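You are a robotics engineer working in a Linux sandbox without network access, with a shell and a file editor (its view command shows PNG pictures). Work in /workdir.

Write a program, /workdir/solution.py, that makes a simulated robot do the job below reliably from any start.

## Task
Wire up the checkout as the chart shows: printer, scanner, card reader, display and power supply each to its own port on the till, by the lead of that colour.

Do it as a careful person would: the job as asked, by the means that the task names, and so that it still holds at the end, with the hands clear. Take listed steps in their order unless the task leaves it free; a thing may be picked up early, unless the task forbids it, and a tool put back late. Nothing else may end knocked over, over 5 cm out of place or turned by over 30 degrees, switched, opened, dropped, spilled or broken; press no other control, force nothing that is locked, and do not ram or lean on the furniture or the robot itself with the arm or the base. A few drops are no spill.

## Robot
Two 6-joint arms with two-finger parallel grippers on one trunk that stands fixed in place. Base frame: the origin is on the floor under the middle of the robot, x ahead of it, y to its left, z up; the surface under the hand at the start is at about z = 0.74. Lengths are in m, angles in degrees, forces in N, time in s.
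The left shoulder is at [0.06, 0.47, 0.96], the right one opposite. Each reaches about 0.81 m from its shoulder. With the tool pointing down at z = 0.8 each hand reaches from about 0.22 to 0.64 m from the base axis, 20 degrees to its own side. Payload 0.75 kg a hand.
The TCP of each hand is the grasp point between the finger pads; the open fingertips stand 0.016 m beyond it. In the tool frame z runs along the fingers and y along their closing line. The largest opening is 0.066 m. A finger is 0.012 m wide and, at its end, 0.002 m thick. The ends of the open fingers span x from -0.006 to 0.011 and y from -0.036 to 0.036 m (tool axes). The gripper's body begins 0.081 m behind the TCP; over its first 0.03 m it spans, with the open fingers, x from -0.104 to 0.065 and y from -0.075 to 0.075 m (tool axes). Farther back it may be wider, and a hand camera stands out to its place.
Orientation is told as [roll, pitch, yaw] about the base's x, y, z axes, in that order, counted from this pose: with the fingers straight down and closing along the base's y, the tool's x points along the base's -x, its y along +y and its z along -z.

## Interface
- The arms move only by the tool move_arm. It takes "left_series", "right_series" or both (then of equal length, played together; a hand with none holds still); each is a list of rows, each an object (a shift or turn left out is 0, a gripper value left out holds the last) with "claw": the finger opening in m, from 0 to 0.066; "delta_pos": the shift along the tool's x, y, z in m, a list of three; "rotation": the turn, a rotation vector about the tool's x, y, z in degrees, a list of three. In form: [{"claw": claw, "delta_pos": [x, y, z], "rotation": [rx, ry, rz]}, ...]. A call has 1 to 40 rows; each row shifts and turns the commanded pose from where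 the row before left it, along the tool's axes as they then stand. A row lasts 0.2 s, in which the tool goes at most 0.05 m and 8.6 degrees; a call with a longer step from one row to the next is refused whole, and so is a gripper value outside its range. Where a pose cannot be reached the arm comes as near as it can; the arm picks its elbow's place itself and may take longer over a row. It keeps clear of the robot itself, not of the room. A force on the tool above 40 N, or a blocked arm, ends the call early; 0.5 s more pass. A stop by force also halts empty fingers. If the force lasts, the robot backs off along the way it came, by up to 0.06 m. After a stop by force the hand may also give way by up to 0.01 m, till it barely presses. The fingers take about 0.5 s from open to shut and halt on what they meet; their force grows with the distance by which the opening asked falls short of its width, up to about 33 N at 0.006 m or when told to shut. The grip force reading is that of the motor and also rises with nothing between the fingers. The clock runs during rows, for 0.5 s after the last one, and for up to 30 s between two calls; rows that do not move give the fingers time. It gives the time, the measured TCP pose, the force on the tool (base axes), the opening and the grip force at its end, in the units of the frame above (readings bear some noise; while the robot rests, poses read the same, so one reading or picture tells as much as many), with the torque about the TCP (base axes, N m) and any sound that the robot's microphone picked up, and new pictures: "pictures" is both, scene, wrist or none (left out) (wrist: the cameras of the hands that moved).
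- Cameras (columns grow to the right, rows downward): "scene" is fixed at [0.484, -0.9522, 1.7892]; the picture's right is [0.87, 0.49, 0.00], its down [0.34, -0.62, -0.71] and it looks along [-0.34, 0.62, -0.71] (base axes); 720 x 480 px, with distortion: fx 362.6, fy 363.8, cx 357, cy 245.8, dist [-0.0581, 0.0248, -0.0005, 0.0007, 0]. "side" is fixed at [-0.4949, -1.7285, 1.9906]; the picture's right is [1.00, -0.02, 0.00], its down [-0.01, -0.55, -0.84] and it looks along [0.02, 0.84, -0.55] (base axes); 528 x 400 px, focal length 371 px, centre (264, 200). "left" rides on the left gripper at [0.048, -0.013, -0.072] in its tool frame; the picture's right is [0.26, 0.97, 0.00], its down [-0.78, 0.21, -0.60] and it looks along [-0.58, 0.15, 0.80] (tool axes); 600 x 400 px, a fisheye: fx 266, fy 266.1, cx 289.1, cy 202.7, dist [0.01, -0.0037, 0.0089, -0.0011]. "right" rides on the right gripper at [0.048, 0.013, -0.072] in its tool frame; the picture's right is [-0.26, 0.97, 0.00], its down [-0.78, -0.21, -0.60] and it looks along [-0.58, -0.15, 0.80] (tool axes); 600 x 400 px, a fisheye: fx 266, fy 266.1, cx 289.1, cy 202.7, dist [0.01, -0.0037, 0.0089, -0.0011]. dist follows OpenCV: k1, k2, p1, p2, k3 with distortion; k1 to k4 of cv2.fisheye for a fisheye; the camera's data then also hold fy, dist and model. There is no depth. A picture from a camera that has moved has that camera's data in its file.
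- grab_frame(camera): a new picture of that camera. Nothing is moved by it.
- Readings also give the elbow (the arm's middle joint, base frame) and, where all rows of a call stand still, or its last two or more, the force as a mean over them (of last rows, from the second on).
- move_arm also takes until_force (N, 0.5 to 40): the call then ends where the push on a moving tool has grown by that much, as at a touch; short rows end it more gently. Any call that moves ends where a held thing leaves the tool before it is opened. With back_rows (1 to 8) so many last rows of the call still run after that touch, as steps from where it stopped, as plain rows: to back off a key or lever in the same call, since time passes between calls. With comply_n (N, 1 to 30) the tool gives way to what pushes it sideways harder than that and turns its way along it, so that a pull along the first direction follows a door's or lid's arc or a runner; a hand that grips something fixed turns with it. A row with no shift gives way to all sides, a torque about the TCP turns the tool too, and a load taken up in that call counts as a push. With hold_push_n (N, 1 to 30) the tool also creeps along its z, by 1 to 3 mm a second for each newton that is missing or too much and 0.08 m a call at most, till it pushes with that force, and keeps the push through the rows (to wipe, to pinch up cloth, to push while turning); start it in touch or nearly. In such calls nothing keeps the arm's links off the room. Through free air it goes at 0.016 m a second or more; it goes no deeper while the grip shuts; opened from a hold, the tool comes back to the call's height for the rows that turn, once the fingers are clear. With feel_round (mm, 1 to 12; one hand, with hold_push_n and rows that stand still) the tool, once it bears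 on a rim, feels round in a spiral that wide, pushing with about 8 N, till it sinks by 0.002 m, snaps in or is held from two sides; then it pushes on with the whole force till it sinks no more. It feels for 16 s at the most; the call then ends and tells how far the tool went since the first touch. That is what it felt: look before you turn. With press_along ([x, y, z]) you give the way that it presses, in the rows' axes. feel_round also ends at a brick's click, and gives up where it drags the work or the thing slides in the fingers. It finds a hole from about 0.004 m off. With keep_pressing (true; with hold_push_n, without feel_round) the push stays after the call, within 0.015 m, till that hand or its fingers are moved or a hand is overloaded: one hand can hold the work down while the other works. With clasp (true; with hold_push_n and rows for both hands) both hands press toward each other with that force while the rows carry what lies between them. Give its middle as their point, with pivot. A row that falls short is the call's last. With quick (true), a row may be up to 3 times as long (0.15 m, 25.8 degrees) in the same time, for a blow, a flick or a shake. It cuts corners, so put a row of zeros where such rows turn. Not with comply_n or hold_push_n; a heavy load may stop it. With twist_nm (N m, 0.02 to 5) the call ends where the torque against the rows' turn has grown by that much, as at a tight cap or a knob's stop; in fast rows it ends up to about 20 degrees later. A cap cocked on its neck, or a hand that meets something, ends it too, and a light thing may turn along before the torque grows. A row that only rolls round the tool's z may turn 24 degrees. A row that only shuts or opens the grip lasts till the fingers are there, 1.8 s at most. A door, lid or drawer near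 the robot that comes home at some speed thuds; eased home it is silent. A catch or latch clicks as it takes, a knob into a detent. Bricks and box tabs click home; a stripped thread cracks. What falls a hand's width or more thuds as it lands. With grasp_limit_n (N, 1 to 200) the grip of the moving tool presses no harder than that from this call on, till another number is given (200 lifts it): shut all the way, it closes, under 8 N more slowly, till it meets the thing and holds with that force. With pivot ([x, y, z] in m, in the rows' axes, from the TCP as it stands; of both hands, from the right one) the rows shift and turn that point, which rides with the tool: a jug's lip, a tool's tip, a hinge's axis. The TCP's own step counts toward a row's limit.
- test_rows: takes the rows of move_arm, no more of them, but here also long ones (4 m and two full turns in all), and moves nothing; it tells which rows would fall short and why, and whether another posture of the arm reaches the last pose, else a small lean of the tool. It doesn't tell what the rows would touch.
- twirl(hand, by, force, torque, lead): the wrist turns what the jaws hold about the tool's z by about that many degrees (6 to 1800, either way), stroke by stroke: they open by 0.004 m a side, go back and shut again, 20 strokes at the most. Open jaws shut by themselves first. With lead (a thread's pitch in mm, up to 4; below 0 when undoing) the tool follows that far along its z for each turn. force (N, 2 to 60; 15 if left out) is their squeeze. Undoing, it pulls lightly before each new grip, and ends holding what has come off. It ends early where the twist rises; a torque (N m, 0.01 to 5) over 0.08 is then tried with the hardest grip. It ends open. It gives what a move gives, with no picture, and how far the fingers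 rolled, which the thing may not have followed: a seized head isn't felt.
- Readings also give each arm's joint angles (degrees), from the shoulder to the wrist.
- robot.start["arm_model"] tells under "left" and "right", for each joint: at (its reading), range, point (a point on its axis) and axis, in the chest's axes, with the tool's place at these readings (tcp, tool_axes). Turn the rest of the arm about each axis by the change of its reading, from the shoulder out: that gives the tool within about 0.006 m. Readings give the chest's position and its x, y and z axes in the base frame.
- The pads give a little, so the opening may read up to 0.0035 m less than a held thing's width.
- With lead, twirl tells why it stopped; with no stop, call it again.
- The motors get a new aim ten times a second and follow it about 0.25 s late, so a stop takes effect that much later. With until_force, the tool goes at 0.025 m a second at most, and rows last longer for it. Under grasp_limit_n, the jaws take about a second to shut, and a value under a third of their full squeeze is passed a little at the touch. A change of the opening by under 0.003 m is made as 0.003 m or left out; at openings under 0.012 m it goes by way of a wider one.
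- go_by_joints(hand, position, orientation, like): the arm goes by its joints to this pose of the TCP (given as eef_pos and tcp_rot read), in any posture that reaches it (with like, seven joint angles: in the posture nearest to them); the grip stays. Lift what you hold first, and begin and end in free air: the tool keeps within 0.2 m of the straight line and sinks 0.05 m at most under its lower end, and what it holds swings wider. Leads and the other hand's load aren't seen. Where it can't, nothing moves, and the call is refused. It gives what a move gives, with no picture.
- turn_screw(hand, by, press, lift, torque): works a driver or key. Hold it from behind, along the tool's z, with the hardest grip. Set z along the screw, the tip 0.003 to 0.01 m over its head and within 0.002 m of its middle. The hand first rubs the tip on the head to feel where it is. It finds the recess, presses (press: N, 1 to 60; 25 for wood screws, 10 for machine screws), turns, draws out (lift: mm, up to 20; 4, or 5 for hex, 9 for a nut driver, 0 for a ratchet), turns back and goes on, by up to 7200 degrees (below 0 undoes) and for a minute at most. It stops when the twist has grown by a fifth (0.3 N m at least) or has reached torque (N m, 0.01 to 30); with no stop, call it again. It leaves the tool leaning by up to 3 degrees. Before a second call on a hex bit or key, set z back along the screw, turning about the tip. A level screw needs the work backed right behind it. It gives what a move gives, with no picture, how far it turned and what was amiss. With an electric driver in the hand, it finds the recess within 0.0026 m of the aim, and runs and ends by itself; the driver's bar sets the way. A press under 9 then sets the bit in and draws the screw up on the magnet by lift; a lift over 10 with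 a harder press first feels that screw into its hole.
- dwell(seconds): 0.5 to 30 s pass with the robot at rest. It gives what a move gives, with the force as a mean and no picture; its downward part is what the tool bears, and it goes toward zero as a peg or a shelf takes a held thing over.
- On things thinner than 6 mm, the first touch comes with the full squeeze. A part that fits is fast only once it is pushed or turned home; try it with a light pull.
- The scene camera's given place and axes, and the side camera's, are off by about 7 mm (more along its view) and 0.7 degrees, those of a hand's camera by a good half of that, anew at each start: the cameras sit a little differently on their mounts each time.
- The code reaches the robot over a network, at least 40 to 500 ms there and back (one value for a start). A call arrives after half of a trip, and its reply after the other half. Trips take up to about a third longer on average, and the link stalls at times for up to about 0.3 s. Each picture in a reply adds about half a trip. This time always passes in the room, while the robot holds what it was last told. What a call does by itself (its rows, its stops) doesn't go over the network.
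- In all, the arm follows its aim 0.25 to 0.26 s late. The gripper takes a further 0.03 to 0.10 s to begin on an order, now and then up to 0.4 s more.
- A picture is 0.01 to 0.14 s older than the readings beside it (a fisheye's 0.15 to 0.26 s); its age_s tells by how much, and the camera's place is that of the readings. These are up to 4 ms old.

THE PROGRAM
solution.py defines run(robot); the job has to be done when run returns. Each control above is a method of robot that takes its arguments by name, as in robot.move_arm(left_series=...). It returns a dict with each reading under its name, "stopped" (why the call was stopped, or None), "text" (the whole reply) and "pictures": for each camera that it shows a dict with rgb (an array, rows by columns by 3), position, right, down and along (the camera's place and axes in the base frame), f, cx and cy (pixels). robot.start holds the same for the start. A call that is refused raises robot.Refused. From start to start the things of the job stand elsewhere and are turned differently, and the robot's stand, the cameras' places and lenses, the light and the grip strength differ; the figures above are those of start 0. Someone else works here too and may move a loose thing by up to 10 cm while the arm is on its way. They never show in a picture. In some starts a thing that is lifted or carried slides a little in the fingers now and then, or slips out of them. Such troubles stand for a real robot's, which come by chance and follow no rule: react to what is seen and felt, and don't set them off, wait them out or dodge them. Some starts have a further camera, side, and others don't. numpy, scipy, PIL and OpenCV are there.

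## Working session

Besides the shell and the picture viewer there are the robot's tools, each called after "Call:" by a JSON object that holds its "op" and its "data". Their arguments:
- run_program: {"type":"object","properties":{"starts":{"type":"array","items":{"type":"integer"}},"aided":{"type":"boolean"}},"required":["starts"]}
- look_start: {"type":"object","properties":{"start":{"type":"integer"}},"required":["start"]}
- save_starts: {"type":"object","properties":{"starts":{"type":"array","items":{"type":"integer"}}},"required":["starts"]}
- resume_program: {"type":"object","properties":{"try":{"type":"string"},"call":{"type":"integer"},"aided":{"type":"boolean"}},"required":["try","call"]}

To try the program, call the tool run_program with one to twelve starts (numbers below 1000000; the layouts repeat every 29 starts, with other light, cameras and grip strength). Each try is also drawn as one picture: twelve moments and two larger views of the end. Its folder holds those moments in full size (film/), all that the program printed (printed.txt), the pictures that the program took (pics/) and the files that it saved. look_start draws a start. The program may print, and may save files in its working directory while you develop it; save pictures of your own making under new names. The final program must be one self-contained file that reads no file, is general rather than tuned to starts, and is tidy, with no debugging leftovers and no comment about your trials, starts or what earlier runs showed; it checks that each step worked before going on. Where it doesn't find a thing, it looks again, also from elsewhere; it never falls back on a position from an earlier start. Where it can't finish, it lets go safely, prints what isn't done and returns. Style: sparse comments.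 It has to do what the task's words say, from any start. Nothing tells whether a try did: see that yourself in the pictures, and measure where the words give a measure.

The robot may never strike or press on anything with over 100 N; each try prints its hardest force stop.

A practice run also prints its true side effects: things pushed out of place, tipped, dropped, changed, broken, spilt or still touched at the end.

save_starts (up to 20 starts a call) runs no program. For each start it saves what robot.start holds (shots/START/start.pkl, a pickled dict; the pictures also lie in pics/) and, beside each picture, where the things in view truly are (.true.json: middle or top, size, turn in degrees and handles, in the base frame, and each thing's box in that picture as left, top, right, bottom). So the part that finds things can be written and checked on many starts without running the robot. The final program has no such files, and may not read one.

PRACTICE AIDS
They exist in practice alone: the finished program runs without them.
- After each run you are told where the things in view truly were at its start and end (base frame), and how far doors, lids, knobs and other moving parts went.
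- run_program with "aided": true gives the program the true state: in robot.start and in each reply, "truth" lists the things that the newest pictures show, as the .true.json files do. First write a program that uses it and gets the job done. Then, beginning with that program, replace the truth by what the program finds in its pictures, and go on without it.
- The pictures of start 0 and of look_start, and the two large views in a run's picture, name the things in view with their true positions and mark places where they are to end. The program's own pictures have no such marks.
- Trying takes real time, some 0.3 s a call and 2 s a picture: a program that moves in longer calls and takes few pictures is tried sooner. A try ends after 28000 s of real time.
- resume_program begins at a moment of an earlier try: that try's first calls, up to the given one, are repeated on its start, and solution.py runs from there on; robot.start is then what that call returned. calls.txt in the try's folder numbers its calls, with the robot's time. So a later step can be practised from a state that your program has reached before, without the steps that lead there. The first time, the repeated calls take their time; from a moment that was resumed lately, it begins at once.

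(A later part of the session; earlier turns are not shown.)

```bash
cd /workdir; cat src/f_job.py
```

```text
# ---- The job ----

# The sockets in turn. Of two loose plugs, 1 takes the one nearer to the devices and -1 the other.
ORDER = [(2, -1), (0, 1), (9, 1), (6, 1), (7, 1), (4, 1), (5, -1), (8, 1), (1, 1), (3, 1)]
LOOKOUTS = [(-0.09, -0.42), (-0.2, -0.3), (-0.09, -0.14), (-0.2, 0), (-0.09, 0.14), (-0.2, 0.3), (-0.09, 0.42)]
OFFSETS = [(0, 0), (0, 0), (0, -1.2), (0, 1.2), (1.2, 0), (-1.2, 0)]
STROKE = 6


def tip_of(arm):
    return arm.held @ shift(arm.shape.nose)


class Job:
    def __init__(self, robot):
        self.sounds, self.table, self.random = [], Table(), np.random.default_rng(0)
        self.arms = [Arm(robot, 'left', 1, self.sounds), Arm(robot, 'right', -1, self.sounds)]
        self.sightings, self.seated, self.at_work = [], set(), set()
        self.failures, self.handled, self.colour = np.zeros(len(SOCKET_Y)), set(), None

    # -- Getting ready --

    def in_base(self, arm, x, y, z, pitch=0):
        """A pose given in the base frame, with y toward the arm's own side."""
        return inv(arm.row) @ hand_pose((x, y * arm.side, z), pitch)

    def park(self, arm):
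        if arm in self.at_work:
            arm.travel(self.in_base(arm, 0.3, 0.4, 0.98))
            self.at_work.remove(arm)

    def call_up(self, arm):
        for other in self.arms:
            if other is not arm:
                self.park(other)
        self.at_work.add(arm)

    def measure_mount(self, arm):
        for y in (0.3, 0.2, 0.4):
            arm.move(self.in_base(arm, 0.33, y, 0.96, 10), claw=0.066)
            wide = arm.look()
            arm.grip(0.02)
            mount, quality = fit_mount([wide, arm.look()], arm.mount)
            TRACE.append(('mount', arm.name, quality))  # dev
            if quality > 0.4:
                arm.mount = mount
                return arm.grip(0.066)
        raise Trouble(f'the {arm.name} camera does not show the fingers clearly')

    def sight(self, view, camera):
        """Adds a picture of the row to the calibration."""
        camera, information, met, sought = track_row(view, camera, np.array([10.0] * 3 + [2] * 3), (5, 3, 3, 2))
        TRACE.append(('sight', view.arm.name, met, sought))  # dev
        if met < max(0.75 * sought, 30):
            return False
        view.camera = camera
        doubt = np.linalg.inv(information + 1e-3 * np.eye(6)) + np.diag([0.3] * 3 + [0.06] * 3) ** 2
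        self.sightings.append((view, np.linalg.cholesky(np.linalg.inv(doubt)).T))
        calibrate(self.arms, self.sightings)
        return True

    def survey(self, arm):
        self.call_up(arm)
        for x, y in ((0.37, 0.06), (0.33, 0.0), (0.33, 0.14), (0.3, 0.07)):
            arm.move(self.in_base(arm, x, y, 0.92, -45))
            view = arm.look()
            camera = lock_row(view)
            if camera is not None and self.sight(view, camera):
                break
        else:
            raise Trouble('the till is not in sight')
        for y, z, pitch, yaw in ((0.15, 0.18, -45, 0), (0.27, 0.18, -45, 0), (0.2, 0.19, 0, 0), (0.15, 0.16, -25, -60),
                                 (0.03, 0.16, -25, 45)):
            pose = hand_pose((-0.14, y * arm.side, z), pitch, yaw * arm.side)
            if arm.ease(pose) > 0:
                arm.move(pose)
                view = arm.look()
                self.sight(view, search_row(view, view.camera, (9, 12, 9)))

    def prepare(self):
        for arm in self.arms:
            arm.jump(self.in_base(arm, 0.33, 0.3, 0.98))
        for arm in self.arms:
            self.measure_mount(arm)
        for arm in self.arms:
            self.survey(arm)
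        TRACE.append(('cal', self.arms[0].row, [(a.zeros, a.flange, a.mount) for a in self.arms]))  # dev

    # -- Looking for plugs --

    def solids(self):
        """The devices and the seated plugs, which hide the table."""
        boxes = [box_planes((x + 0.06, y, 0), (0.06, half, height)) for x, y, half, height in DEVICES]
        return boxes + [box_planes((-0.02, SOCKET_Y[k], SOCKET_Z), (0.024, 0.014, 0.01)) for k in self.seated]

    def scan(self, arm):
        ground = Ground(arm.look(), self.solids())
        self.table.update(ground)
        return ground

    def look_down(self, x, y, z=0.2):
        """Scans the table around x, y with the arm that is at work, if it gets there easily."""
        pose = hand_pose((x, y, z))
        arm = max(self.arms, key=lambda arm: min(arm.margins(pose)[0], 0.8) + 0.5 * (arm in self.at_work))
        self.call_up(arm)
        arm.travel(pose, claw=0.066)
        ground = self.scan(arm)
        note('down', ground.view, y)  # dev

    def loose(self, colour, quality):
        count = 2 - sum(SOCKET_LEAD[k] == colour for k in self.seated)
        plugs = [plug.pose for plug in self.table.plugs[colour] if plug.quality > quality]
        return plugs[:count], count

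    def find(self, colour):
        """The loose plugs of a lead: where they were last seen, else from all around."""
        looked = []
        lead = self.table.leads[colour].clip(0.5, None) - 0.5
        last = [plug.pose[1, 3] for plug in self.table.plugs[colour]] + [np.sum(lead * PLACES[..., 1]) / (lead.sum() + 1e-9)]
        lookouts = sorted(LOOKOUTS, key=lambda at: -abs(at[1] - last[0]))
        while True:
            for plug in self.loose(colour, DOUBTFUL)[0]:
                if all(np.linalg.norm(plug[:2, 3] - at) > 0.05 for at in looked):
                    looked.append(plug[:2, 3])
                    x, y, _ = apply(plug, (-0.02, 0, 0))
                    self.look_down(np.clip(x - 0.01, -0.24, -0.075), y, 0.14)
                    break
            else:
                plugs, count = self.loose(colour, CLEAR)
                if len(plugs) == count:
                    return plugs
                if not lookouts:
                    return self.loose(colour, DOUBTFUL)[0]
                self.look_down(*lookouts.pop())

    def look_in_hand(self, arm, search):
        """Measures how the plug sits in the fingers. Gives the picture, and whether the plug showed."""
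        view, shape = arm.look(), arm.shape
        like, starts = likeness(view, shape.colour), [inv(arm.mount) @ arm.held]
        shifts = lattice(np.arange(-7, 7.1), [0], np.arange(-4, 4.1)) * MM
        for pitch in (0, -7, 7, -14, 14, -21, 21) if search else ():
            starts.append(search_plug(view, like, shape, starts[0], shifts, [(0, 0, 0, 0, pitch * DEG, 0)])[1])
        fits = [track_plug(view, like, shape, start, np.array([3, 0.5, 2, 1.5, 4, 1.5])) for start in starts]
        pose, met, sought = max(fits, key=lambda fit: fit[1] / max(fit[2], 30))
        note('hand', view, shape.colour, arm.mount @ pose, met, sought)  # dev
        shows = met > 0.5 * max(sought, 30)
        if shows and (search or shape.colour != 'black'):
            arm.held = arm.mount @ pose
        return view, shows

    def align(self, arm, view, span=None):
        """Corrects the arm's readings by the sockets in this picture."""
        plugs = [(PLUGS[SOCKET_LEAD[k]], inv(view.camera) @ seat(k)) for k in self.seated]
        if arm.shape:
            plugs.append((arm.shape, inv(arm.mount) @ arm.held))

        def hidden(points):
            return np.any([blocked(shape.whole, inv(pose)[:3, 3], points @ pose[:3, :3]) for shape, pose in plugs], 0)

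        camera = search_row(view, view.camera, span) if span else view.camera
        camera, _, met, sought = track_row(view, camera, np.array([1.5] * 3 + [0.3] * 3), (4, 3, 2), hidden)
        TRACE.append(('align', untwist(inv(view.camera @ inv(arm.mount)) @ camera @ inv(arm.mount)) / UNIT, met, sought))  # dev
        if met > 0.65 * sought:
            arm.trim = arm.trim @ arm.mount @ inv(view.camera) @ camera @ inv(arm.mount)
            view.camera = camera

    # -- Handling plugs --

    def come_above(self, plan, height, *openings):
        arm, goal = plan.hold.arm, grasp_pose(plan.shape, plan.pose, plan.hold, height)
        self.call_up(arm)
        narrow = breadth(plan.shape, skew(plan.shape, plan.pose, plan.hold)) + 0.01
        claw = next((opening for opening in openings if arm.clearance(goal, opening) > 4 * MM), narrow)
        if height > 0.05:
            arm.travel(goal, claw=claw)
        else:
            arm.move(goal, claw=claw)

    def find_again(self, plan):
        """The plan with the thing's pose as the hand above it shows it."""
        shape, colour = plan.shape, self.colour
        self.table.forget(plan.pose)
        ground = self.scan(plan.hold.arm)
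        note('hover', ground.view, shape.colour, plan.pose)  # dev
        poses = [plug.pose for plug in self.table.plugs[colour]]
        if shape is CABLE:
            poses = [lying(CABLE, *place, heading(plan.pose) + (degrees - heading(plan.pose) + 90) % 180 - 90)
                     for place, degrees in zip(*self.table.strands(colour))]
        gaps = [np.linalg.norm((pose - plan.pose)[:2, 3]) / 0.02 + abs(wrap(heading(pose) - heading(plan.pose))) / 50
                for pose in poses]
        if min(gaps, default=1) >= 1:
            raise Trouble(f'the {colour} lead does not lie as it was seen')
        return plan._replace(pose=poses[np.argmin(gaps)])

    def inspect(self, plan):
        """The plan with the plug's pose as a close picture shows it."""
        self.come_above(plan, 0.025, 0.042)
        view = plan.hold.arm.look()
        pose, showing = examine(view, plan.shape, plan.pose)
        note('close', view, plan.shape.colour, pose, showing)  # dev
        if showing < 0.25:
            self.table.doubt(plan.shape.colour, plan.pose)
            raise Trouble(f'the {plan.shape.colour} plug does not show between the fingers')
        return plan._replace(pose=pose)

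    def take_aim(self, planner, plan):
        """Brings the hand close above the thing, and adapts the plan to how it truly lies."""
        self.come_above(plan, 0.06, 0.066, 0.045)
        plan = self.find_again(plan)
        if plan.shape is CABLE:
            self.come_above(plan, 0.025, 0.042)
            return self.find_again(plan)
        plan = self.inspect(plan)
        before, plan = plan, planner.for_plug(plan.pose)
        if not plan.hold:
            raise Trouble(f'the {self.colour} plug cannot be taken as it lies')
        TRACE.append(('replan', plan.hold[1:], plan.hold.arm.name, plan.merit, plan.pose, plan.drop))  # dev
        old, new = before.hold, plan.hold
        if (old.arm, old.turn) != (new.arm, new.turn):
            self.come_above(before, 0.07)
            self.come_above(plan, 0.06, 0.045)
        elif abs(old.lean - new.lean) < 8 and abs(old.pitch - new.pitch) < 12:
            return plan
        return self.inspect(plan)

    def pick(self, plan, crowded):
        shape, pose, hold, arm = plan.shape, plan.pose, plan.hold, plan.hold.arm
        goal, width = grasp_pose(shape, pose, hold), breadth(shape, skew(shape, pose, hold))
        arm.move(grasp_pose(shape, pose, hold, 0.018), 0.008)
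        arm.grip(width + (0.007 if crowded else 0.009 if abs(hold.lean) > 8 else 0.012))
        arm.move(goal, 0.008)
        TRACE.append(('grasp', untwist(inv(goal) @ arm.pose()) / UNIT, crowded))  # dev
        if (arm.pose() - goal)[2, 3] > 0.012:
            raise Trouble(f'the fingers do not get down beside the {self.colour} lead')
        arm.grip(0)
        arm.shape, arm.held = shape, held_pose(shape, pose, hold)
        self.check_grip(arm, plan.drop is None)
        arm.move(shift(z=0.12 if shape is CABLE else 0.06) @ goal, 0.015)
        self.check_grip(arm, plan.drop is None)
        self.table.forget(pose)
        self.handled.add(self.colour)

    def check_grip(self, arm, by_sides=True):
        shape = arm.shape
        least, most = 2 * shape.half_width - 2.5 * MM, 2 * shape.half_width + 0.5 * MM
        if shape is CABLE:
            least = 0.8 * MM
        elif shape.round or not by_sides:
            least, most = 2 * min(shape.half) - 2.5 * MM, 2 * np.hypot(*shape.half[1:])
        TRACE.append(('opening', arm.opening, 2 * shape.half_width))  # dev
        if not least < arm.opening < most:
            raise Trouble(f'the fingers do not hold the {self.colour} lead as they should')

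    def let_go(self, arm):
        arm.grip(min(arm.opening + 0.01, 0.066))
        pose = arm.pose()
        arm.shape, arm.trim = None, np.eye(4)
        arm.move(shift(*-0.015 * pose[:3, 2]) @ shift(z=0.045) @ arm.pose(), 0.015)

    def lay_down(self, arm, drop):
        if arm.shape is CABLE:
            end = drop @ arm.held
            arm.travel(shift(*0.06 * end[:3, 0]) @ shift(z=0.12) @ drop, 0.02)
        else:
            arm.travel(shift(z=0.06) @ drop, 0.025)
        arm.move(shift(z=1 * MM) @ drop, 0.012)
        self.leave(arm)

    def leave(self, arm):
        """Lets go on the table, and notes where to look for the plug."""
        self.table.plugs[self.colour].insert(0, Found(DOUBTFUL + 0.01, arm.pose() @ arm.held))
        self.let_go(arm)

    def aim(self, arm, socket, x, y=0, z=0):
        """The hand's pose with the plug's tip at x, y, z (mm) from the middle of the socket's mouth."""
        return shift(x * MM, y * MM, z * MM) @ seat(socket) @ inv(tip_of(arm))

    def offset(self, arm, socket):
        return (inv(seat(socket)) @ arm.pose() @ tip_of(arm))[:3, 3] / MM

    def approach(self, arm, socket, y, z):
        """Brings the tip into the mouth in small steps, which teach each joint the lead that it needs."""
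        way = arm.joints_for(self.aim(arm, socket, 0)) - arm.joints_for(self.aim(arm, socket, -10))
        arm.lead = arm.sag(arm.q)[1] * np.clip(way / (0.2 * DEG), -1, 1)
        for allowed in (0.9, 1.1, np.inf):
            arm.move(self.aim(arm, socket, -22, y, z), 0.006)
            for x in (-18, -15, -12, -9, -6, -3):
                arm.advance(self.aim(arm, socket, x, y, z), tip_of(arm))
                miss = np.hypot(*self.offset(arm, socket)[1:] - [y, z])
                arm.learn(self.aim(arm, socket, x, y, z), 0.5 * (x > -18))
                step('a', arm, self.offset(arm, socket))  # dev
                if x == -9 and allowed < 1:
                    self.align(arm, self.look_in_hand(arm, False)[0])
            if miss < allowed:
                break
        for x in (-1, 1, 3):
            arm.advance(self.aim(arm, socket, x, y, z), tip_of(arm))
            step('e', arm, self.offset(arm, socket))  # dev

    def press(self, arm, socket, y=0, z=0):
        """Pushes ever harder while keeping the hand in line. Tells whether the plug snapped home."""
        tight, side = arm.shape.nose / MM - STROKE, np.zeros(2)
        heard = len(self.sounds)
        try:
            for force in (2, 4, 6, 9, 12, 15, 18, 21, 24, 27, 30, 32, 32, 32):
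                depth, *off = self.offset(arm, socket) - [0, y, z]
                if depth < tight + 1.5 and np.hypot(*off) > 3.5 or force > 15 and depth < tight - 1.2:
                    break
                if force > 9:
                    side = np.clip(side - 0.7 * np.array(off), -5, 5)
                used = arm.advance(self.aim(arm, socket, depth + 0.5, y, z), tip_of(arm), np.r_[force, side])
                step('p', arm, self.offset(arm, socket), used, 0, self.sounds[heard:])  # dev
                if 'snap' in self.sounds[heard:]:
                    break
        except Trouble as trouble:
            TRACE.append(('info', 'stop', str(trouble)[:60], self.sounds[heard:]))  # dev
            pass
        arm.relax()
        return 'snap' in self.sounds[heard:]

    def withdraw(self, arm, socket):
        """Draws the plug out of the mouth with a moderate pull. Tells whether it came."""
        for force in range(0, 19, 3):
            depth = self.offset(arm, socket)[0]
            if depth < -0.5:
                return True
            arm.advance(self.aim(arm, socket, depth - 3), tip_of(arm), (-force, 0, 0))
            step('w', arm, self.offset(arm, socket))  # dev
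        arm.relax()
        return False

    def regrip(self, arm, socket):
        """Takes a new hold on a plug that sticks in its socket."""
        shape, depth = arm.shape, np.clip(self.offset(arm, socket)[0], arm.shape.nose / MM - STROKE, arm.shape.nose / MM)
        arm.grip(2 * shape.half_width + 0.01)
        arm.held = held_pose(shape, lying(shape, 0, 0, 0), Hold(arm, hand_angles(arm.pose())[0], along=-2 * MM))
        arm.move(self.aim(arm, socket, depth - 6), 0.004)
        arm.move(self.aim(arm, socket, depth), 0.002)
        arm.grip(0)
        self.check_grip(arm)
        self.align(arm, self.look_in_hand(arm, True)[0])

    def insert(self, arm, socket):
        arm.travel(self.aim(arm, socket, -90, 0, 20), 0.025)
        for y, z in OFFSETS:
            arm.move(self.aim(arm, socket, -90), 0.02)
            if arm.astray:
                arm.jump(self.aim(arm, socket, -90))
            self.check_grip(arm)
            if not self.look_in_hand(arm, True)[1] and not arm.shape.round:
                raise Trouble(f'the {self.colour} plug does not show in the fingers')
            if ease_of_insertion(arm, arm.held, socket) < -0.4:
                raise Trouble(f'the {self.colour} plug has shifted in the fingers')
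            arm.move(self.aim(arm, socket, -28), 0.015)
            view = arm.look()
            note('row', view)  # dev
            self.align(arm, view, (6, 6, 6))
            self.approach(arm, socket, y, z)
            for _ in range(3):
                if self.press(arm, socket, y, z):
                    TRACE.append(('seated', socket))  # dev
                    self.note_seated(self.seated | {socket})
                    self.let_go(arm)
                    note('seat', arm.look(), socket)  # dev
                    return
                note('stuck', arm.look(), arm.shape.colour, arm.held)  # dev
                if self.withdraw(arm, socket):
                    break
                self.regrip(arm, socket)
                y = z = 0
            else:
                self.let_go(arm)
                raise Trouble(f'the {self.colour} plug sticks halfway')
        raise Trouble(f'the {self.colour} plug does not go in')

    def note_seated(self, sockets):
        self.seated = sockets
        for arm in self.arms:
            arm.obstacles = np.vstack([DEVICES] + [(-0.042, SOCKET_Y[k], 0.011, SOCKET_Z + 0.007) for k in sockets])

    def recover(self, arm):
        """Lays down what the hand holds and brings it into free air."""
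        arm.relax()
        if arm.shape is not None:
            pose, (pitch, yaw, _) = arm.pose(), hand_angles(arm.pose())
            if pose[2, 3] > 0.03 and arm.opening > 1 * MM:
                spot = hand_pose((np.clip(pose[0, 3], -0.18, -0.12), pose[1, 3], 0.022), pitch, yaw)
                arm.move(shift(spot[0, 3] - pose[0, 3]) @ pose, 0.015)
                arm.move(spot, 0.012)
            self.leave(arm)
        pose = arm.pose()
        if pose[2, 3] < 0.06:
            arm.move(shift(*-0.03 * pose[:3, 2]) @ pose, 0.015)
        pose[2, 3] = max(pose[2, 3], 0.14)
        arm.travel(pose)

    # -- The sockets in turn --

    def choose(self, socket, nearer):
        """The next step toward filling a socket, and its planner."""
        shape, failures = PLUGS[self.colour], self.failures[socket]
        plugs = sorted(self.find(self.colour), key=lambda plug: -nearer * plug[0, 3])
        ends = [np.array([-0.02, SOCKET_Y[k]]) for k in self.seated if SOCKET_LEAD[k] == self.colour]
        choices = []
        for plug in plugs or [None]:
            others = ends + [middle_of(shape, other)[:2] for other in plugs if other is not plug] + [None]
            planner = Planner(self.arms, self.table, socket, others[0], self.random, min(0.15 * failures, 0.6))
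            plan = NO_PLAN if plug is None else planner.for_plug(plug)
            second = 0.7 * bool(choices and self.colour not in self.handled)
            choices.append((plan.merit - second + planner.chance(), planner, plan, plug))
        worth, planner, plan, _ = max(choices, key=lambda choice: choice[0])
        if worth < -1.5 or failures % 4 == 3:
            _, tugger, _, plug = choices[self.random.integers(len(choices))]
            tug = tugger.tug(plug)
            planner, plan = (tugger, tug) if tug.hold else (planner, plan)
        if not plan.hold:
            raise Trouble(f'no loose {self.colour} plug is in reach')
        return planner, plan

    def work_on(self, socket, nearer):
        """Takes one plug a step further: into the socket, or to where it can be taken to the socket."""
        self.colour = SOCKET_LEAD[socket]
        planner, plan = self.choose(socket, nearer)
        TRACE.append(('plan', socket, plan.hold[1:], plan.hold.arm.name, plan.merit, plan.pose, plan.shape.colour, plan.drop, len(LOG)))  # dev
        plan = self.take_aim(planner, plan)
        self.pick(plan, planner.crowding(plan.shape, plan.pose, plan.hold.along) > 0.08)
        if plan.drop is None:
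            self.insert(plan.hold.arm, socket)
        else:
            self.lay_down(plan.hold.arm, plan.drop)

    def wire(self):
        for x, y in LOOKOUTS:
            self.look_down(x, y)
        for steps in (6, 4):
            for socket, nearer in ORDER:
                for _ in range(steps):
                    if socket in self.seated:
                        break
                    try:
                        self.work_on(socket, nearer)
                    except Trouble as trouble:
                        TRACE.append(('trouble', socket, str(trouble)))  # dev
                        self.failures[socket] += 1
                        for arm in self.at_work:
                            for _ in range(3):
                                try:
                                    self.recover(arm)
                                    break
                                except Trouble as trouble:
                                    TRACE.append(('trouble', socket, 'recover ' + str(trouble)))  # dev
                    if LOG[-1][2]['time_s'] > LIMIT: return  # dev


def run(robot):
    job = Job(robot)
    job.prepare()
    job.wire()
    for x, y in LOOKOUTS:  # dev
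        job.look_down(x, y)  # dev
    for arm in job.arms:
        job.park(arm)
    print('seated', len(job.seated))
```

```bash
cd /workdir; cat src/d_arm.py src/e_plan.py
```

```text
# ---- The arms ----

COMPLIANCE = np.array([0.8, 0.17, 0.24, 0.7, 0.36, 4]) * DEG
LONGEST_LAG = 0.067

# The devices as boxes: front x, middle y, half width, height.
DEVICES = np.array([(0, 345, 57, 100), (20, 345, 50, 140), (0, 195, 34, 67), (8, 195, 35, 140), (0, 0, 119, 67),
                    (0, -185, 36, 80), (30, -185, 36, 125), (0, -290, 37, 67), (50, -290, 68, 210),
                    (0, -385, 29, 67)]) * MM
# The front and the top of the robot's own mounting plate, in the base frame.
PLATE = (0.181, 0.826)


def skin(*lines):
    """Points along these lines (mm) on one half of the hand."""
    return np.vstack([np.linspace(a, b, 6) for line in lines for a, b in zip(line, line[1:])]) * MM


FINGER_SKIN = skin([(-1, 2, 15), (-24, 27, -54), (-24, 42, -81)], [(9, 2, 16), (18, 22, -30), (27, 29, -45), (19, 42, -81)])
HAND_SKIN = skin([(-104, 0, -81), (-104, 23, -81), (-30, 23, -81)], [(30, 30, -81), (65, 30, -65), (65, 0, -65)],
                 [(-9, 30, -62), (-9, 76, -62), (16, 76, -62), (16, 76, -92), (-9, 76, -92)])


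class Trouble(Exception):
    """A step did not work."""


class Arm:
    """One arm. The motors' readings are corrected by what its camera has measured."""

    def __init__(self, robot, name, side, sounds):
        self.robot, self.name, self.side, self.sounds, self.obstacles = robot, name, side, sounds, DEVICES
        self.mount = frame(orthonormal([[0.2567 * side, 0.9665, 0], [-0.776, 0.2062 * side, -0.596],
                                        [-0.5761, 0.1529 * side, 0.803]]), [0.0482, -0.0129 * side, -0.0728])
        self.row = shift(0.495, 0.035, 0.74)
        self.zeros, self.flange, self.trim = np.zeros(6), np.eye(4), np.eye(4)
        self.take(robot.start)
        self.command, self.lead, self.astray = self.reading, np.zeros(6), True
        self.shape = self.held = None

    def take(self, reply):
        turn = Rotation.from_euler('xyz', reply[self.name + '_tcp_rot'], degrees=True).as_matrix()
        self.reading = frame(turn @ DOWN, reply[self.name + '_eef_pos'])
        self.q = np.delete(reply[self.name + '_joint angles'], 2) * DEG
        self.opening = reply[self.name + '_opening']
        self.force = np.array(reply[self.name + '_wrist_force'])
        self.sounds += [sound for sound in ('snap', 'pop') if sound in str(reply.get('heard'))]

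    def corrected(self, q, reading, zeros):
        return forward(self.side, q + zeros) @ inv(forward(self.side, q)) @ reading

    def pose(self):
        return inv(self.row) @ self.corrected(self.q, self.reading, self.zeros) @ self.flange @ self.trim

    def joints_for(self, pose):
        return inverse(self.side, self.row @ pose @ inv(self.flange @ self.trim)) - self.zeros

    def margins(self, pose):
        """The room that a pose leaves to the stretched arm, the straight wrist and the roll's stop; 1 is plenty."""
        q = self.joints_for(pose) / DEG
        return (min((q[2] - 26) / 25, (67 - q[1]) / 8), min((q[4] - 12) / 15, (115 - abs(q[3])) / 20),
                (168 - abs(q[5])) / 15)

    def ease(self, *poses):
        return min(min(1, *self.margins(pose)) for pose in poses)

    def gaps(self, pose, opening):
        """How far the hand stays from the obstacles and from the mounting plate, and its body from the table."""
        half = np.vstack([FINGER_SKIN + [0, opening / 2, 0], HAND_SKIN])
        points = apply(pose, np.vstack([half, half * [1, -1, 1]]))
        (x, y, z), (front, middle, half_width, top) = points.T[:, :, None], self.obstacles.T
        return (np.maximum(np.maximum(front - x, z - top), np.abs(y - middle) - half_width).min() + 3 * MM,
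                (apply(self.row, points)[:, ::2] - PLATE).max(1).min(), z[np.tile(half[:, 2] < -0.025, 2)].min() - 0.008)

    def clearance(self, pose, opening):
        return min(self.gaps(pose, opening))

    def sag(self, q):
        """How far each joint hangs off its aim, and the half width of its friction's dead band."""
        load = weight_torques(self.side, q)
        hang = load * [0, 0.165, 0.12, 0.6, 0.6, 0]
        band = np.abs(load) * [0, 0.135, 0.17, 0, 0, 0] + [0.12, 0, 0, 0.2, 0.2, 0.1]
        return hang * DEG, band * DEG

    def call(self, control, **arguments):
        try:
            reply = control(**arguments)
        except self.robot.Refused as refusal:
            raise Trouble(str(refusal))
        self.take(reply)
        if reply['stopped']:
            self.command, self.astray = forward(self.side, self.q - self.sag(self.q)[0]), True
            raise Trouble(reply['stopped'])
        return reply

    def play(self, rows, **options):
        return self.call(self.robot.move_arm, **{self.name + '_series': rows}, **options)

    def send(self, aims, claw=None):
        """Plays joint aims as rows; long steps are split."""
        rows = []
        for q in aims:
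            target = forward(self.side, q)
            step = untwist(inv(self.command) @ target)
            parts = int(max(np.linalg.norm(step[:3]) / 0.048, np.linalg.norm(step[3:]) / (8.3 * DEG))) + 1
            for pose in [between(self.command, target, (i + 1) / parts) for i in range(parts)]:
                step, self.command = untwist(inv(self.command) @ pose), pose
                rows.append({'delta_pos': step[:3].tolist(), 'rotation': (step[3:] / DEG).tolist()})
        if claw is not None:
            rows[0]['claw'] = float(claw)
        for first in range(0, len(rows), 40):
            self.play(rows[first:first + 40])

    def jump(self, pose):
        """Goes by the joints, through free air; this also fixes the commanded pose."""
        q = self.joints_for(pose)
        target = forward(self.side, q - self.sag(q)[0])
        angles = Rotation.from_matrix(target[:3, :3] @ DOWN).as_euler('xyz', degrees=True)
        self.call(self.robot.go_by_joints, hand=self.name, position=target[:3, 3].tolist(), orientation=angles.tolist(),
                  like=np.insert(q / DEG, 2, 0).tolist())
        self.command, self.astray = target, False

    def follow(self, poses, claw=None):
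        """One row to each pose, leading every joint by its friction, and then letting it rest."""
        aims, way, before = [], np.zeros(6), self.q
        for q in map(self.joints_for, poses):
            hang, band = self.sag(q)
            way = np.clip(way + (q - before) / (0.15 * DEG), -1, 1)
            aims.append(q - hang + way * band)
            before = q
        self.send(aims + [aims[-1], q - hang], claw)
        self.astray |= np.linalg.norm((self.pose() - poses[-1])[:3, 3]) > 6 * MM

    def line(self, start, goal, step):
        gap = untwist(inv(start) @ goal)
        count = int(max(np.linalg.norm(gap[:3]) / step, np.linalg.norm(gap[3:]) / (7.5 * DEG))) + 1
        return [between(start, goal, (i + 1) / count) for i in range(count)]

    def move(self, goal, step=0.04, claw=None):
        self.follow(self.line(self.pose(), goal, step), claw)

    def spelled(self, pose):
        """Position and angles of a pose, with the yaw counted the way round that the roll joint takes."""
        q, (pitch, yaw, lean) = self.joints_for(pose), hand_angles(pose)
        rolled = self.side * (q[5] + q[3] * np.cos(q[4]) - q[0]) / DEG
        return np.r_[pose[:3, 3], pitch, rolled + wrap(yaw - rolled), lean]

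    def travel(self, goal, step=0.04, claw=None):
        """Goes to goal on a way that is bent to stay in easy reach and clear of the obstacles."""
        first, last = self.spelled(self.pose()), self.spelled(goal)
        count = int(max(np.linalg.norm((last - first)[:3]) / step, np.linalg.norm((last - first)[3:]) / 7)) + 1
        shoulder = apply(inv(self.row), [0.06, 0.47 * self.side, 0.96])
        room = 0.012 if self.shape is None else 0.035
        path = []
        for way in np.linspace(first, last, count + 1)[1:-1]:
            for _ in range(60):
                pose = hand_pose(way[:3], *way[3:])
                (elbow, wrist, _), (ahead, behind, _) = self.margins(pose), self.gaps(pose, max(self.opening, claw or 0))
                if elbow < -0.1:
                    way[:2] += 3 * MM * unit(shoulder[:2] - way[:2])
                elif wrist < 0.1 and way[3] < 15:
                    way[3] += 1
                elif ahead < room:
                    way[0] -= 3 * MM
                elif behind < 0.012:
                    way[2] += 3 * MM
                else:
                    break
            path.append(pose)
        self.follow(path + [goal], claw)
        if self.astray and self.ease(goal) > 0:
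            self.jump(goal)

    def pressing_aim(self, pose, point, force):
        q = self.joints_for(pose)
        torques = jacobian(self.side, q, (self.row @ pose @ point)[:3, 3])[:3].T @ self.row[:3, :3] @ force
        return q - self.sag(q)[0] + self.lead + COMPLIANCE * torques

    def advance(self, pose, point, force=(0, 0, 0)):
        """One step to pose, pressing with a point of the hand. The joints keep the lead that they have needed.

        A command far ahead of the hand counts as a blocked arm, so a hard push leans toward the arm's stiff direction.
        """
        force = np.array(force, float)
        for _ in range(60):
            aim = self.pressing_aim(pose, point, force)
            if np.linalg.norm((forward(self.side, aim) - self.reading)[:3, 3]) < LONGEST_LAG:
                break
            force -= np.sign(force[0]) * np.array([0.1, 0.3 * self.side, 0])
        self.send([aim, aim])
        return force

    def relax(self):
        self.lead = np.zeros(6)
        self.advance(self.pose(), np.eye(4))

    def learn(self, pose, gain):
        self.lead += gain * (self.joints_for(pose) - self.joints_for(self.pose()))

    def grip(self, claw):
        self.play([{'claw': float(claw)}])

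    def look(self):
        return View(self.play([{}], pictures='wrist')['pictures'][self.name], self)


def calibrate(arms, sightings):
    """Fits the row's place and each arm's true joint zeros to the camera poses that the row has shown."""
    spread = np.r_[50, 100, 2, 3, np.tile([1.2, 0.5, 0.5, 3, 2, 2.5, 0.7, 0.7, 0.8, 0.2, 0.2, 0.1], len(arms))]

    def unpack(x):
        row = frame(rot_z(x[3] * DEG), x[:3] * MM + [0.495, 0.035, 0.74])
        return row, {arm: (part[:6] * DEG, twist(part[6:] * UNIT)) for arm, part in zip(arms, x[4:].reshape(-1, 12))}

    def residuals(x):
        row, parts = unpack(x)
        out = [x / spread]
        for view, weight in sightings:
            zeros, flange = parts[view.arm]
            camera = view.arm.corrected(view.q, view.reading, zeros) @ flange @ view.arm.mount
            out.append(weight @ (untwist(inv(row @ view.camera) @ camera) / UNIT))
        return np.concatenate(out)

    x = np.zeros(len(spread))
    for step in range(5):
        r, jac = linearise(lambda d: residuals(x + d), len(x))
        misfit = np.sum(r[len(x):].reshape(-1, 6) ** 2, 1)
        weight = np.r_[np.ones(len(x)), np.repeat(1 / (1 + misfit / 20 * (step > 1)), 6)]
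        x -= np.linalg.solve(jac.T * weight @ jac, jac.T * weight @ r)
    row, parts = unpack(x)
    for arm in arms:
        arm.row, (arm.zeros, arm.flange), arm.trim = row, parts[arm], np.eye(4)
    return misfit


# ---- Plans ----

FINGERTIP, TIP_HALF_WIDTH = np.array([4.2, 0, 15.3]) * MM, 4.8 * MM
CABLE = Shape('cable', (0, 2.2, 2.2, 2.2, 0, 0, 0, 0, 0, 0))
FREE_END, LEG = 0.09, 0.24
# A hold: the hand's pitch against the plug, its lean about it, its turn (0 or 180) and its place along it.
Hold = namedtuple('Hold', 'arm pitch lean turn along', defaults=(0, 0, 0))
Plan = namedtuple('Plan', 'merit shape pose hold drop')
NO_PLAN = Plan(-np.inf, None, None, None, None)


def best(plans):
    return max(plans, key=lambda plan: plan.merit, default=NO_PLAN)


def seat(socket):
    return shift(0, SOCKET_Y[socket], SOCKET_Z)


def skew(shape, pose, hold):
    return roll_of(shape, pose) - hold.lean


def breadth(shape, degrees):
    """How wide a thing is between the pads when it is skewed by this much."""
    return 2 * shape.half[1:] @ np.abs([np.cos(degrees * DEG), np.sin(degrees * DEG)]) if shape.length else 2 * shape.radius


def squared(pose, hold):
    """The thing's pose once the pads have turned it square to them."""
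    return unrolled(pose) @ frame(rot_x(hold.lean * DEG))


def grasp_pose(shape, pose, hold, height=0):
    """The hand's pose with its fingertips beside a lying thing, as deep as the table lets them; or that much above it."""
    square = squared(pose, hold)
    hand = square @ hand_pose((hold.along - shape.length / 2, 0, 0), hold.pitch, hold.turn) @ shift(*-FINGERTIP)
    wide = breadth(shape, skew(shape, pose, hold)) / 2 + 5 * MM
    corners = apply(hand, FINGERTIP + lattice([-TIP_HALF_WIDTH, TIP_HALF_WIDTH], [-wide, wide], [0]))
    floor = max(2 - abs(hold.lean) / 20, 0.5) * MM if shape.length else 0
    deepest = TIP_HALF_WIDTH * abs(np.sin(hold.pitch * DEG)) - shape.half_height + floor
    return shift(*square[:3, 2] * (max((floor - corners[:, 2].min()) / square[2, 2], deepest) + height)) @ hand


def held_pose(shape, pose, hold):
    return inv(grasp_pose(shape, pose, hold)) @ squared(pose, hold)


def ease_of_grasp(shape, pose, hold):
    grasp = grasp_pose(shape, pose, hold)
    ease = hold.arm.ease(grasp, shift(z=0.06) @ grasp)
    if ease > 0:
        ease = min(ease, hold.arm.clearance(grasp, breadth(shape, skew(shape, pose, hold)) + 12 * MM) / (8 * MM))
    return ease


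def ease_of_insertion(arm, held, socket):
    home = seat(socket) @ inv(held)
    ease = arm.ease(home, shift(-0.04) @ home)
    return min(ease, arm.clearance(home, 0.02) / (6 * MM)) if ease > -0.5 else ease


def merit(shape, pose, hold, ease):
    if ease <= 0:
        return -np.inf
    awry = min(abs(skew(shape, pose, hold)), 20) / 40 + abs(hold.lean) / 150
    return np.sqrt(ease) - awry - abs(hold.pitch + 25) / 80 - hold.turn / 900 - 25 * abs(hold.along)


class Planner:
    """Finds ways to bring a plug to one socket, given where the lead's other end is. Boldness gives chance a say."""

    def __init__(self, arms, table, socket, other_end, random, boldness):
        self.arms, self.table, self.other_end, self.random, self.boldness = arms, table, other_end, random, boldness
        self.shape = shape = PLUGS[SOCKET_LEAD[socket]]
        holds = [Hold(arm, pitch, along=along * MM) for arm in arms for pitch in range(-40, -9, 5) for along in (0, -5, 5)]
        eases = [ease_of_insertion(hold.arm, held_pose(shape, lying(shape, 0, 0, 0), hold), socket) for hold in holds]
        self.takers = [(hold, ease) for hold, ease in zip(holds, eases) if ease > 0]

    def chance(self):
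        return self.random.random() * self.boldness

    def crowding(self, shape, pose, along):
        """How much of the fingers' room beside a thing is taken by cables and plugs."""
        level = frame(rot_z(heading(pose) * DEG), middle_of(shape, pose))
        wide = breadth(shape, roll_of(shape, pose)) / 2

        def zone(*gaps):
            aside = wide + np.array(gaps) * MM
            return apply(level, lattice(along + np.arange(-6, 7, 1.5) * MM, np.r_[aside, -aside], [0]))

        cables = read_map(self.table.taken(self.shape.colour), zone(1, 2.5, 4, 5.5, 7)).mean()
        own = read_map(self.table.taken(), zone(5, 7)).mean()
        plugs = any((np.abs(apply(inv(other), zone(2, 5)) - body.centre)[:, :2] < body.half[:2]).all(1).any()
                    for colour, body in PLUGS.items() for quality, other in self.table.plugs[colour]
                    if quality > CLEAR and not (body is shape and same_plug(shape, pose, other)))
        return cables + own / 3 + plugs / 2

    def holds(self, shape, pose, pairs):
        """Plans to take a thing in each of these holds, which come with a bound on their ease."""
        crowds = {along: self.crowding(shape, pose, along) for along in {hold.along for hold, _ in pairs}}
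        return [Plan(merit(shape, pose, hold, min(ease, ease_of_grasp(shape, pose, hold))) - 3 * crowds[hold.along]
                     + self.chance() / 2, shape, pose, hold, None) for hold, ease in pairs]

    def direct(self, plug):
        """A hold in which the plug can go straight into the socket."""
        rolled = roll_of(self.shape, plug)
        give = 18 if self.shape.half_width < 1.3 * self.shape.half_height else 11
        leans = {np.clip(rolled * (abs(rolled) > 5), -38, 38) + step for step in (0, -give / 2, give / 2, 1 - give, give - 1)}
        return best(self.holds(self.shape, plug, [(hold._replace(lean=lean), ease) for hold, ease in self.takers for lean in leans
                                                  if abs(lean) <= 38 and abs(lean - rolled) <= give + 2]))

    def handiness(self, plug):
        """How well a plug at this spot could be taken to the socket, even if it springs round a little."""
        turns = [plug @ frame(rot_z(degrees * DEG)) for degrees in (0, -25, 25)]
        eases = [max([min(ease, ease_of_grasp(self.shape, pose, hold)) for hold, ease in self.takers
                      if not hold.along and hold.pitch % 10], default=0) for pose in turns]
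        return np.sqrt(np.clip(eases, 0, 1)).mean() if eases[0] > 0 else -np.inf

    def spots(self, shape, pose):
        """Places to lay a thing on, each with its cost and the pose that the plug will have; the cheapest come first."""
        taken, ahead, here = self.table.taken(), FREE_END * (shape is CABLE), middle_of(shape, pose)[:2]
        footprint = lattice(np.arange(-30, 28, 3), np.arange(-18, 19, 3)) * MM
        twisted = abs(roll_of(shape, pose)) > 30 and not shape.round
        spots = []
        for *place, degrees in lattice(np.arange(-0.2, -0.05, 0.02), np.arange(-0.42, 0.43, 0.03), np.arange(-90, 91, 30)):
            plug = lying(self.shape, *(place + turned(np.array([ahead, 0]), degrees)[0]), degrees)
            way = np.linalg.norm(place - here)
            cost = 4 * abs(plug[0, 3] + 0.11) + abs(wrap(degrees - heading(pose))) / 600 + way + self.chance()
            if self.other_end is not None:
                chord = place - self.other_end
                span = np.linalg.norm(chord)
                if span > (max(np.linalg.norm(here - self.other_end), 0.15) if ahead else 0.38):
                    continue
                natural = np.sign(chord[1]) * np.arcsin(span / (2 * LEG)) / DEG
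                cost += twisted * (5 * abs(span - 0.33) + abs(degrees - natural) / 60 - way)
            if ahead or twisted:
                cost += 8 * max(FREE_END - way, 0)
            cost += 4 * read_map(taken, middle_of(self.shape, plug)[:2] + turned(footprint, degrees)).mean()
            spots.append((cost, (*place, degrees), plug))
        return sorted(spots, key=lambda entry: entry[0])

    def relay(self, shape, pose):
        """A hold, and a bare spot to lay the thing on from which the plug can be taken to the socket."""
        rolled = roll_of(shape, pose) * (shape is not CABLE)
        upright = np.clip(rolled - 90 * round(rolled / 90), -20, 20)
        choices = ((0, -12, 12), (0, -12, 12), (0, 180), (0,)) if shape is CABLE else (
            (-25, -35, -12, 0), upright + np.array([0, -7, 7, -14, 14]), (0, 180), (0, -8 * MM, 8 * MM))
        givers = self.holds(shape, pose, [(Hold(*choice), 1) for choice in product(self.arms, *choices)])
        givers, plan = sorted((giver for giver in givers if giver.merit > -9), key=lambda giver: -giver.merit)[:16], NO_PLAN
        for cost, spot, plug in self.spots(shape, pose) if givers else ():
            if givers[0].merit + 1 - cost < plan.merit:
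                break
            taking = self.handiness(plug) - cost
            for giver in givers:
                if taking + giver.merit > plan.merit:
                    hold = giver.hold._replace(lean=0)
                    laid = lying(shape, *spot, skew(shape, pose, giver.hold))
                    ease = ease_of_grasp(shape, laid, hold)
                    if ease > 0:
                        drop = unrolled(laid) @ inv(held_pose(shape, pose, giver.hold))
                        plan = best([plan, giver._replace(merit=taking + giver.merit + np.sqrt(ease) - 1, drop=drop)])
        return plan

    def for_plug(self, plug):
        plan = self.direct(plug)
        if plan.merit < 0:
            relay = self.relay(self.shape, plug)
            plan = best([plan, relay._replace(merit=relay.merit / 3 - 0.6)])
        return plan

    def tug(self, plug):
        """A way to move a plug by its cable. Without a plug in sight, the cable is taken where it gets out of sight."""
        places, headings = self.table.strands(self.shape.colour)
        if len(places) < 10:
            return NO_PLAN
        if plug is not None:
            end = apply(plug, (-0.04, 0, 0))[:2]
        else:
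            ends = places[places[:, 0] < TABLE_EDGE + 0.012]
            ends = ends if len(ends) and self.chance() < 0.3 else places
            away = np.linalg.norm(ends - (places.mean(0) if self.other_end is None else self.other_end), axis=1)
            end = ends[np.argmax(away * [1 + self.chance() for _ in away])]
        grips = []
        for place, degrees in zip(places[::3], headings[::3]):
            ahead, aside = turned(end - place, -degrees)[0]
            pose = lying(CABLE, *place, degrees + 180 * (ahead < 0))
            cost = 15 * abs(abs(ahead) - 0.035) + 25 * abs(aside) + 4 * self.crowding(CABLE, pose, 0) + self.chance()
            if place[0] > TABLE_EDGE + 0.012:
                grips.append((cost, pose))
        for _, pose in sorted(grips, key=lambda grip: grip[0])[:60:4]:
            plan = self.relay(CABLE, pose)
            if plan.hold:
                return plan
        return NO_PLAN
```

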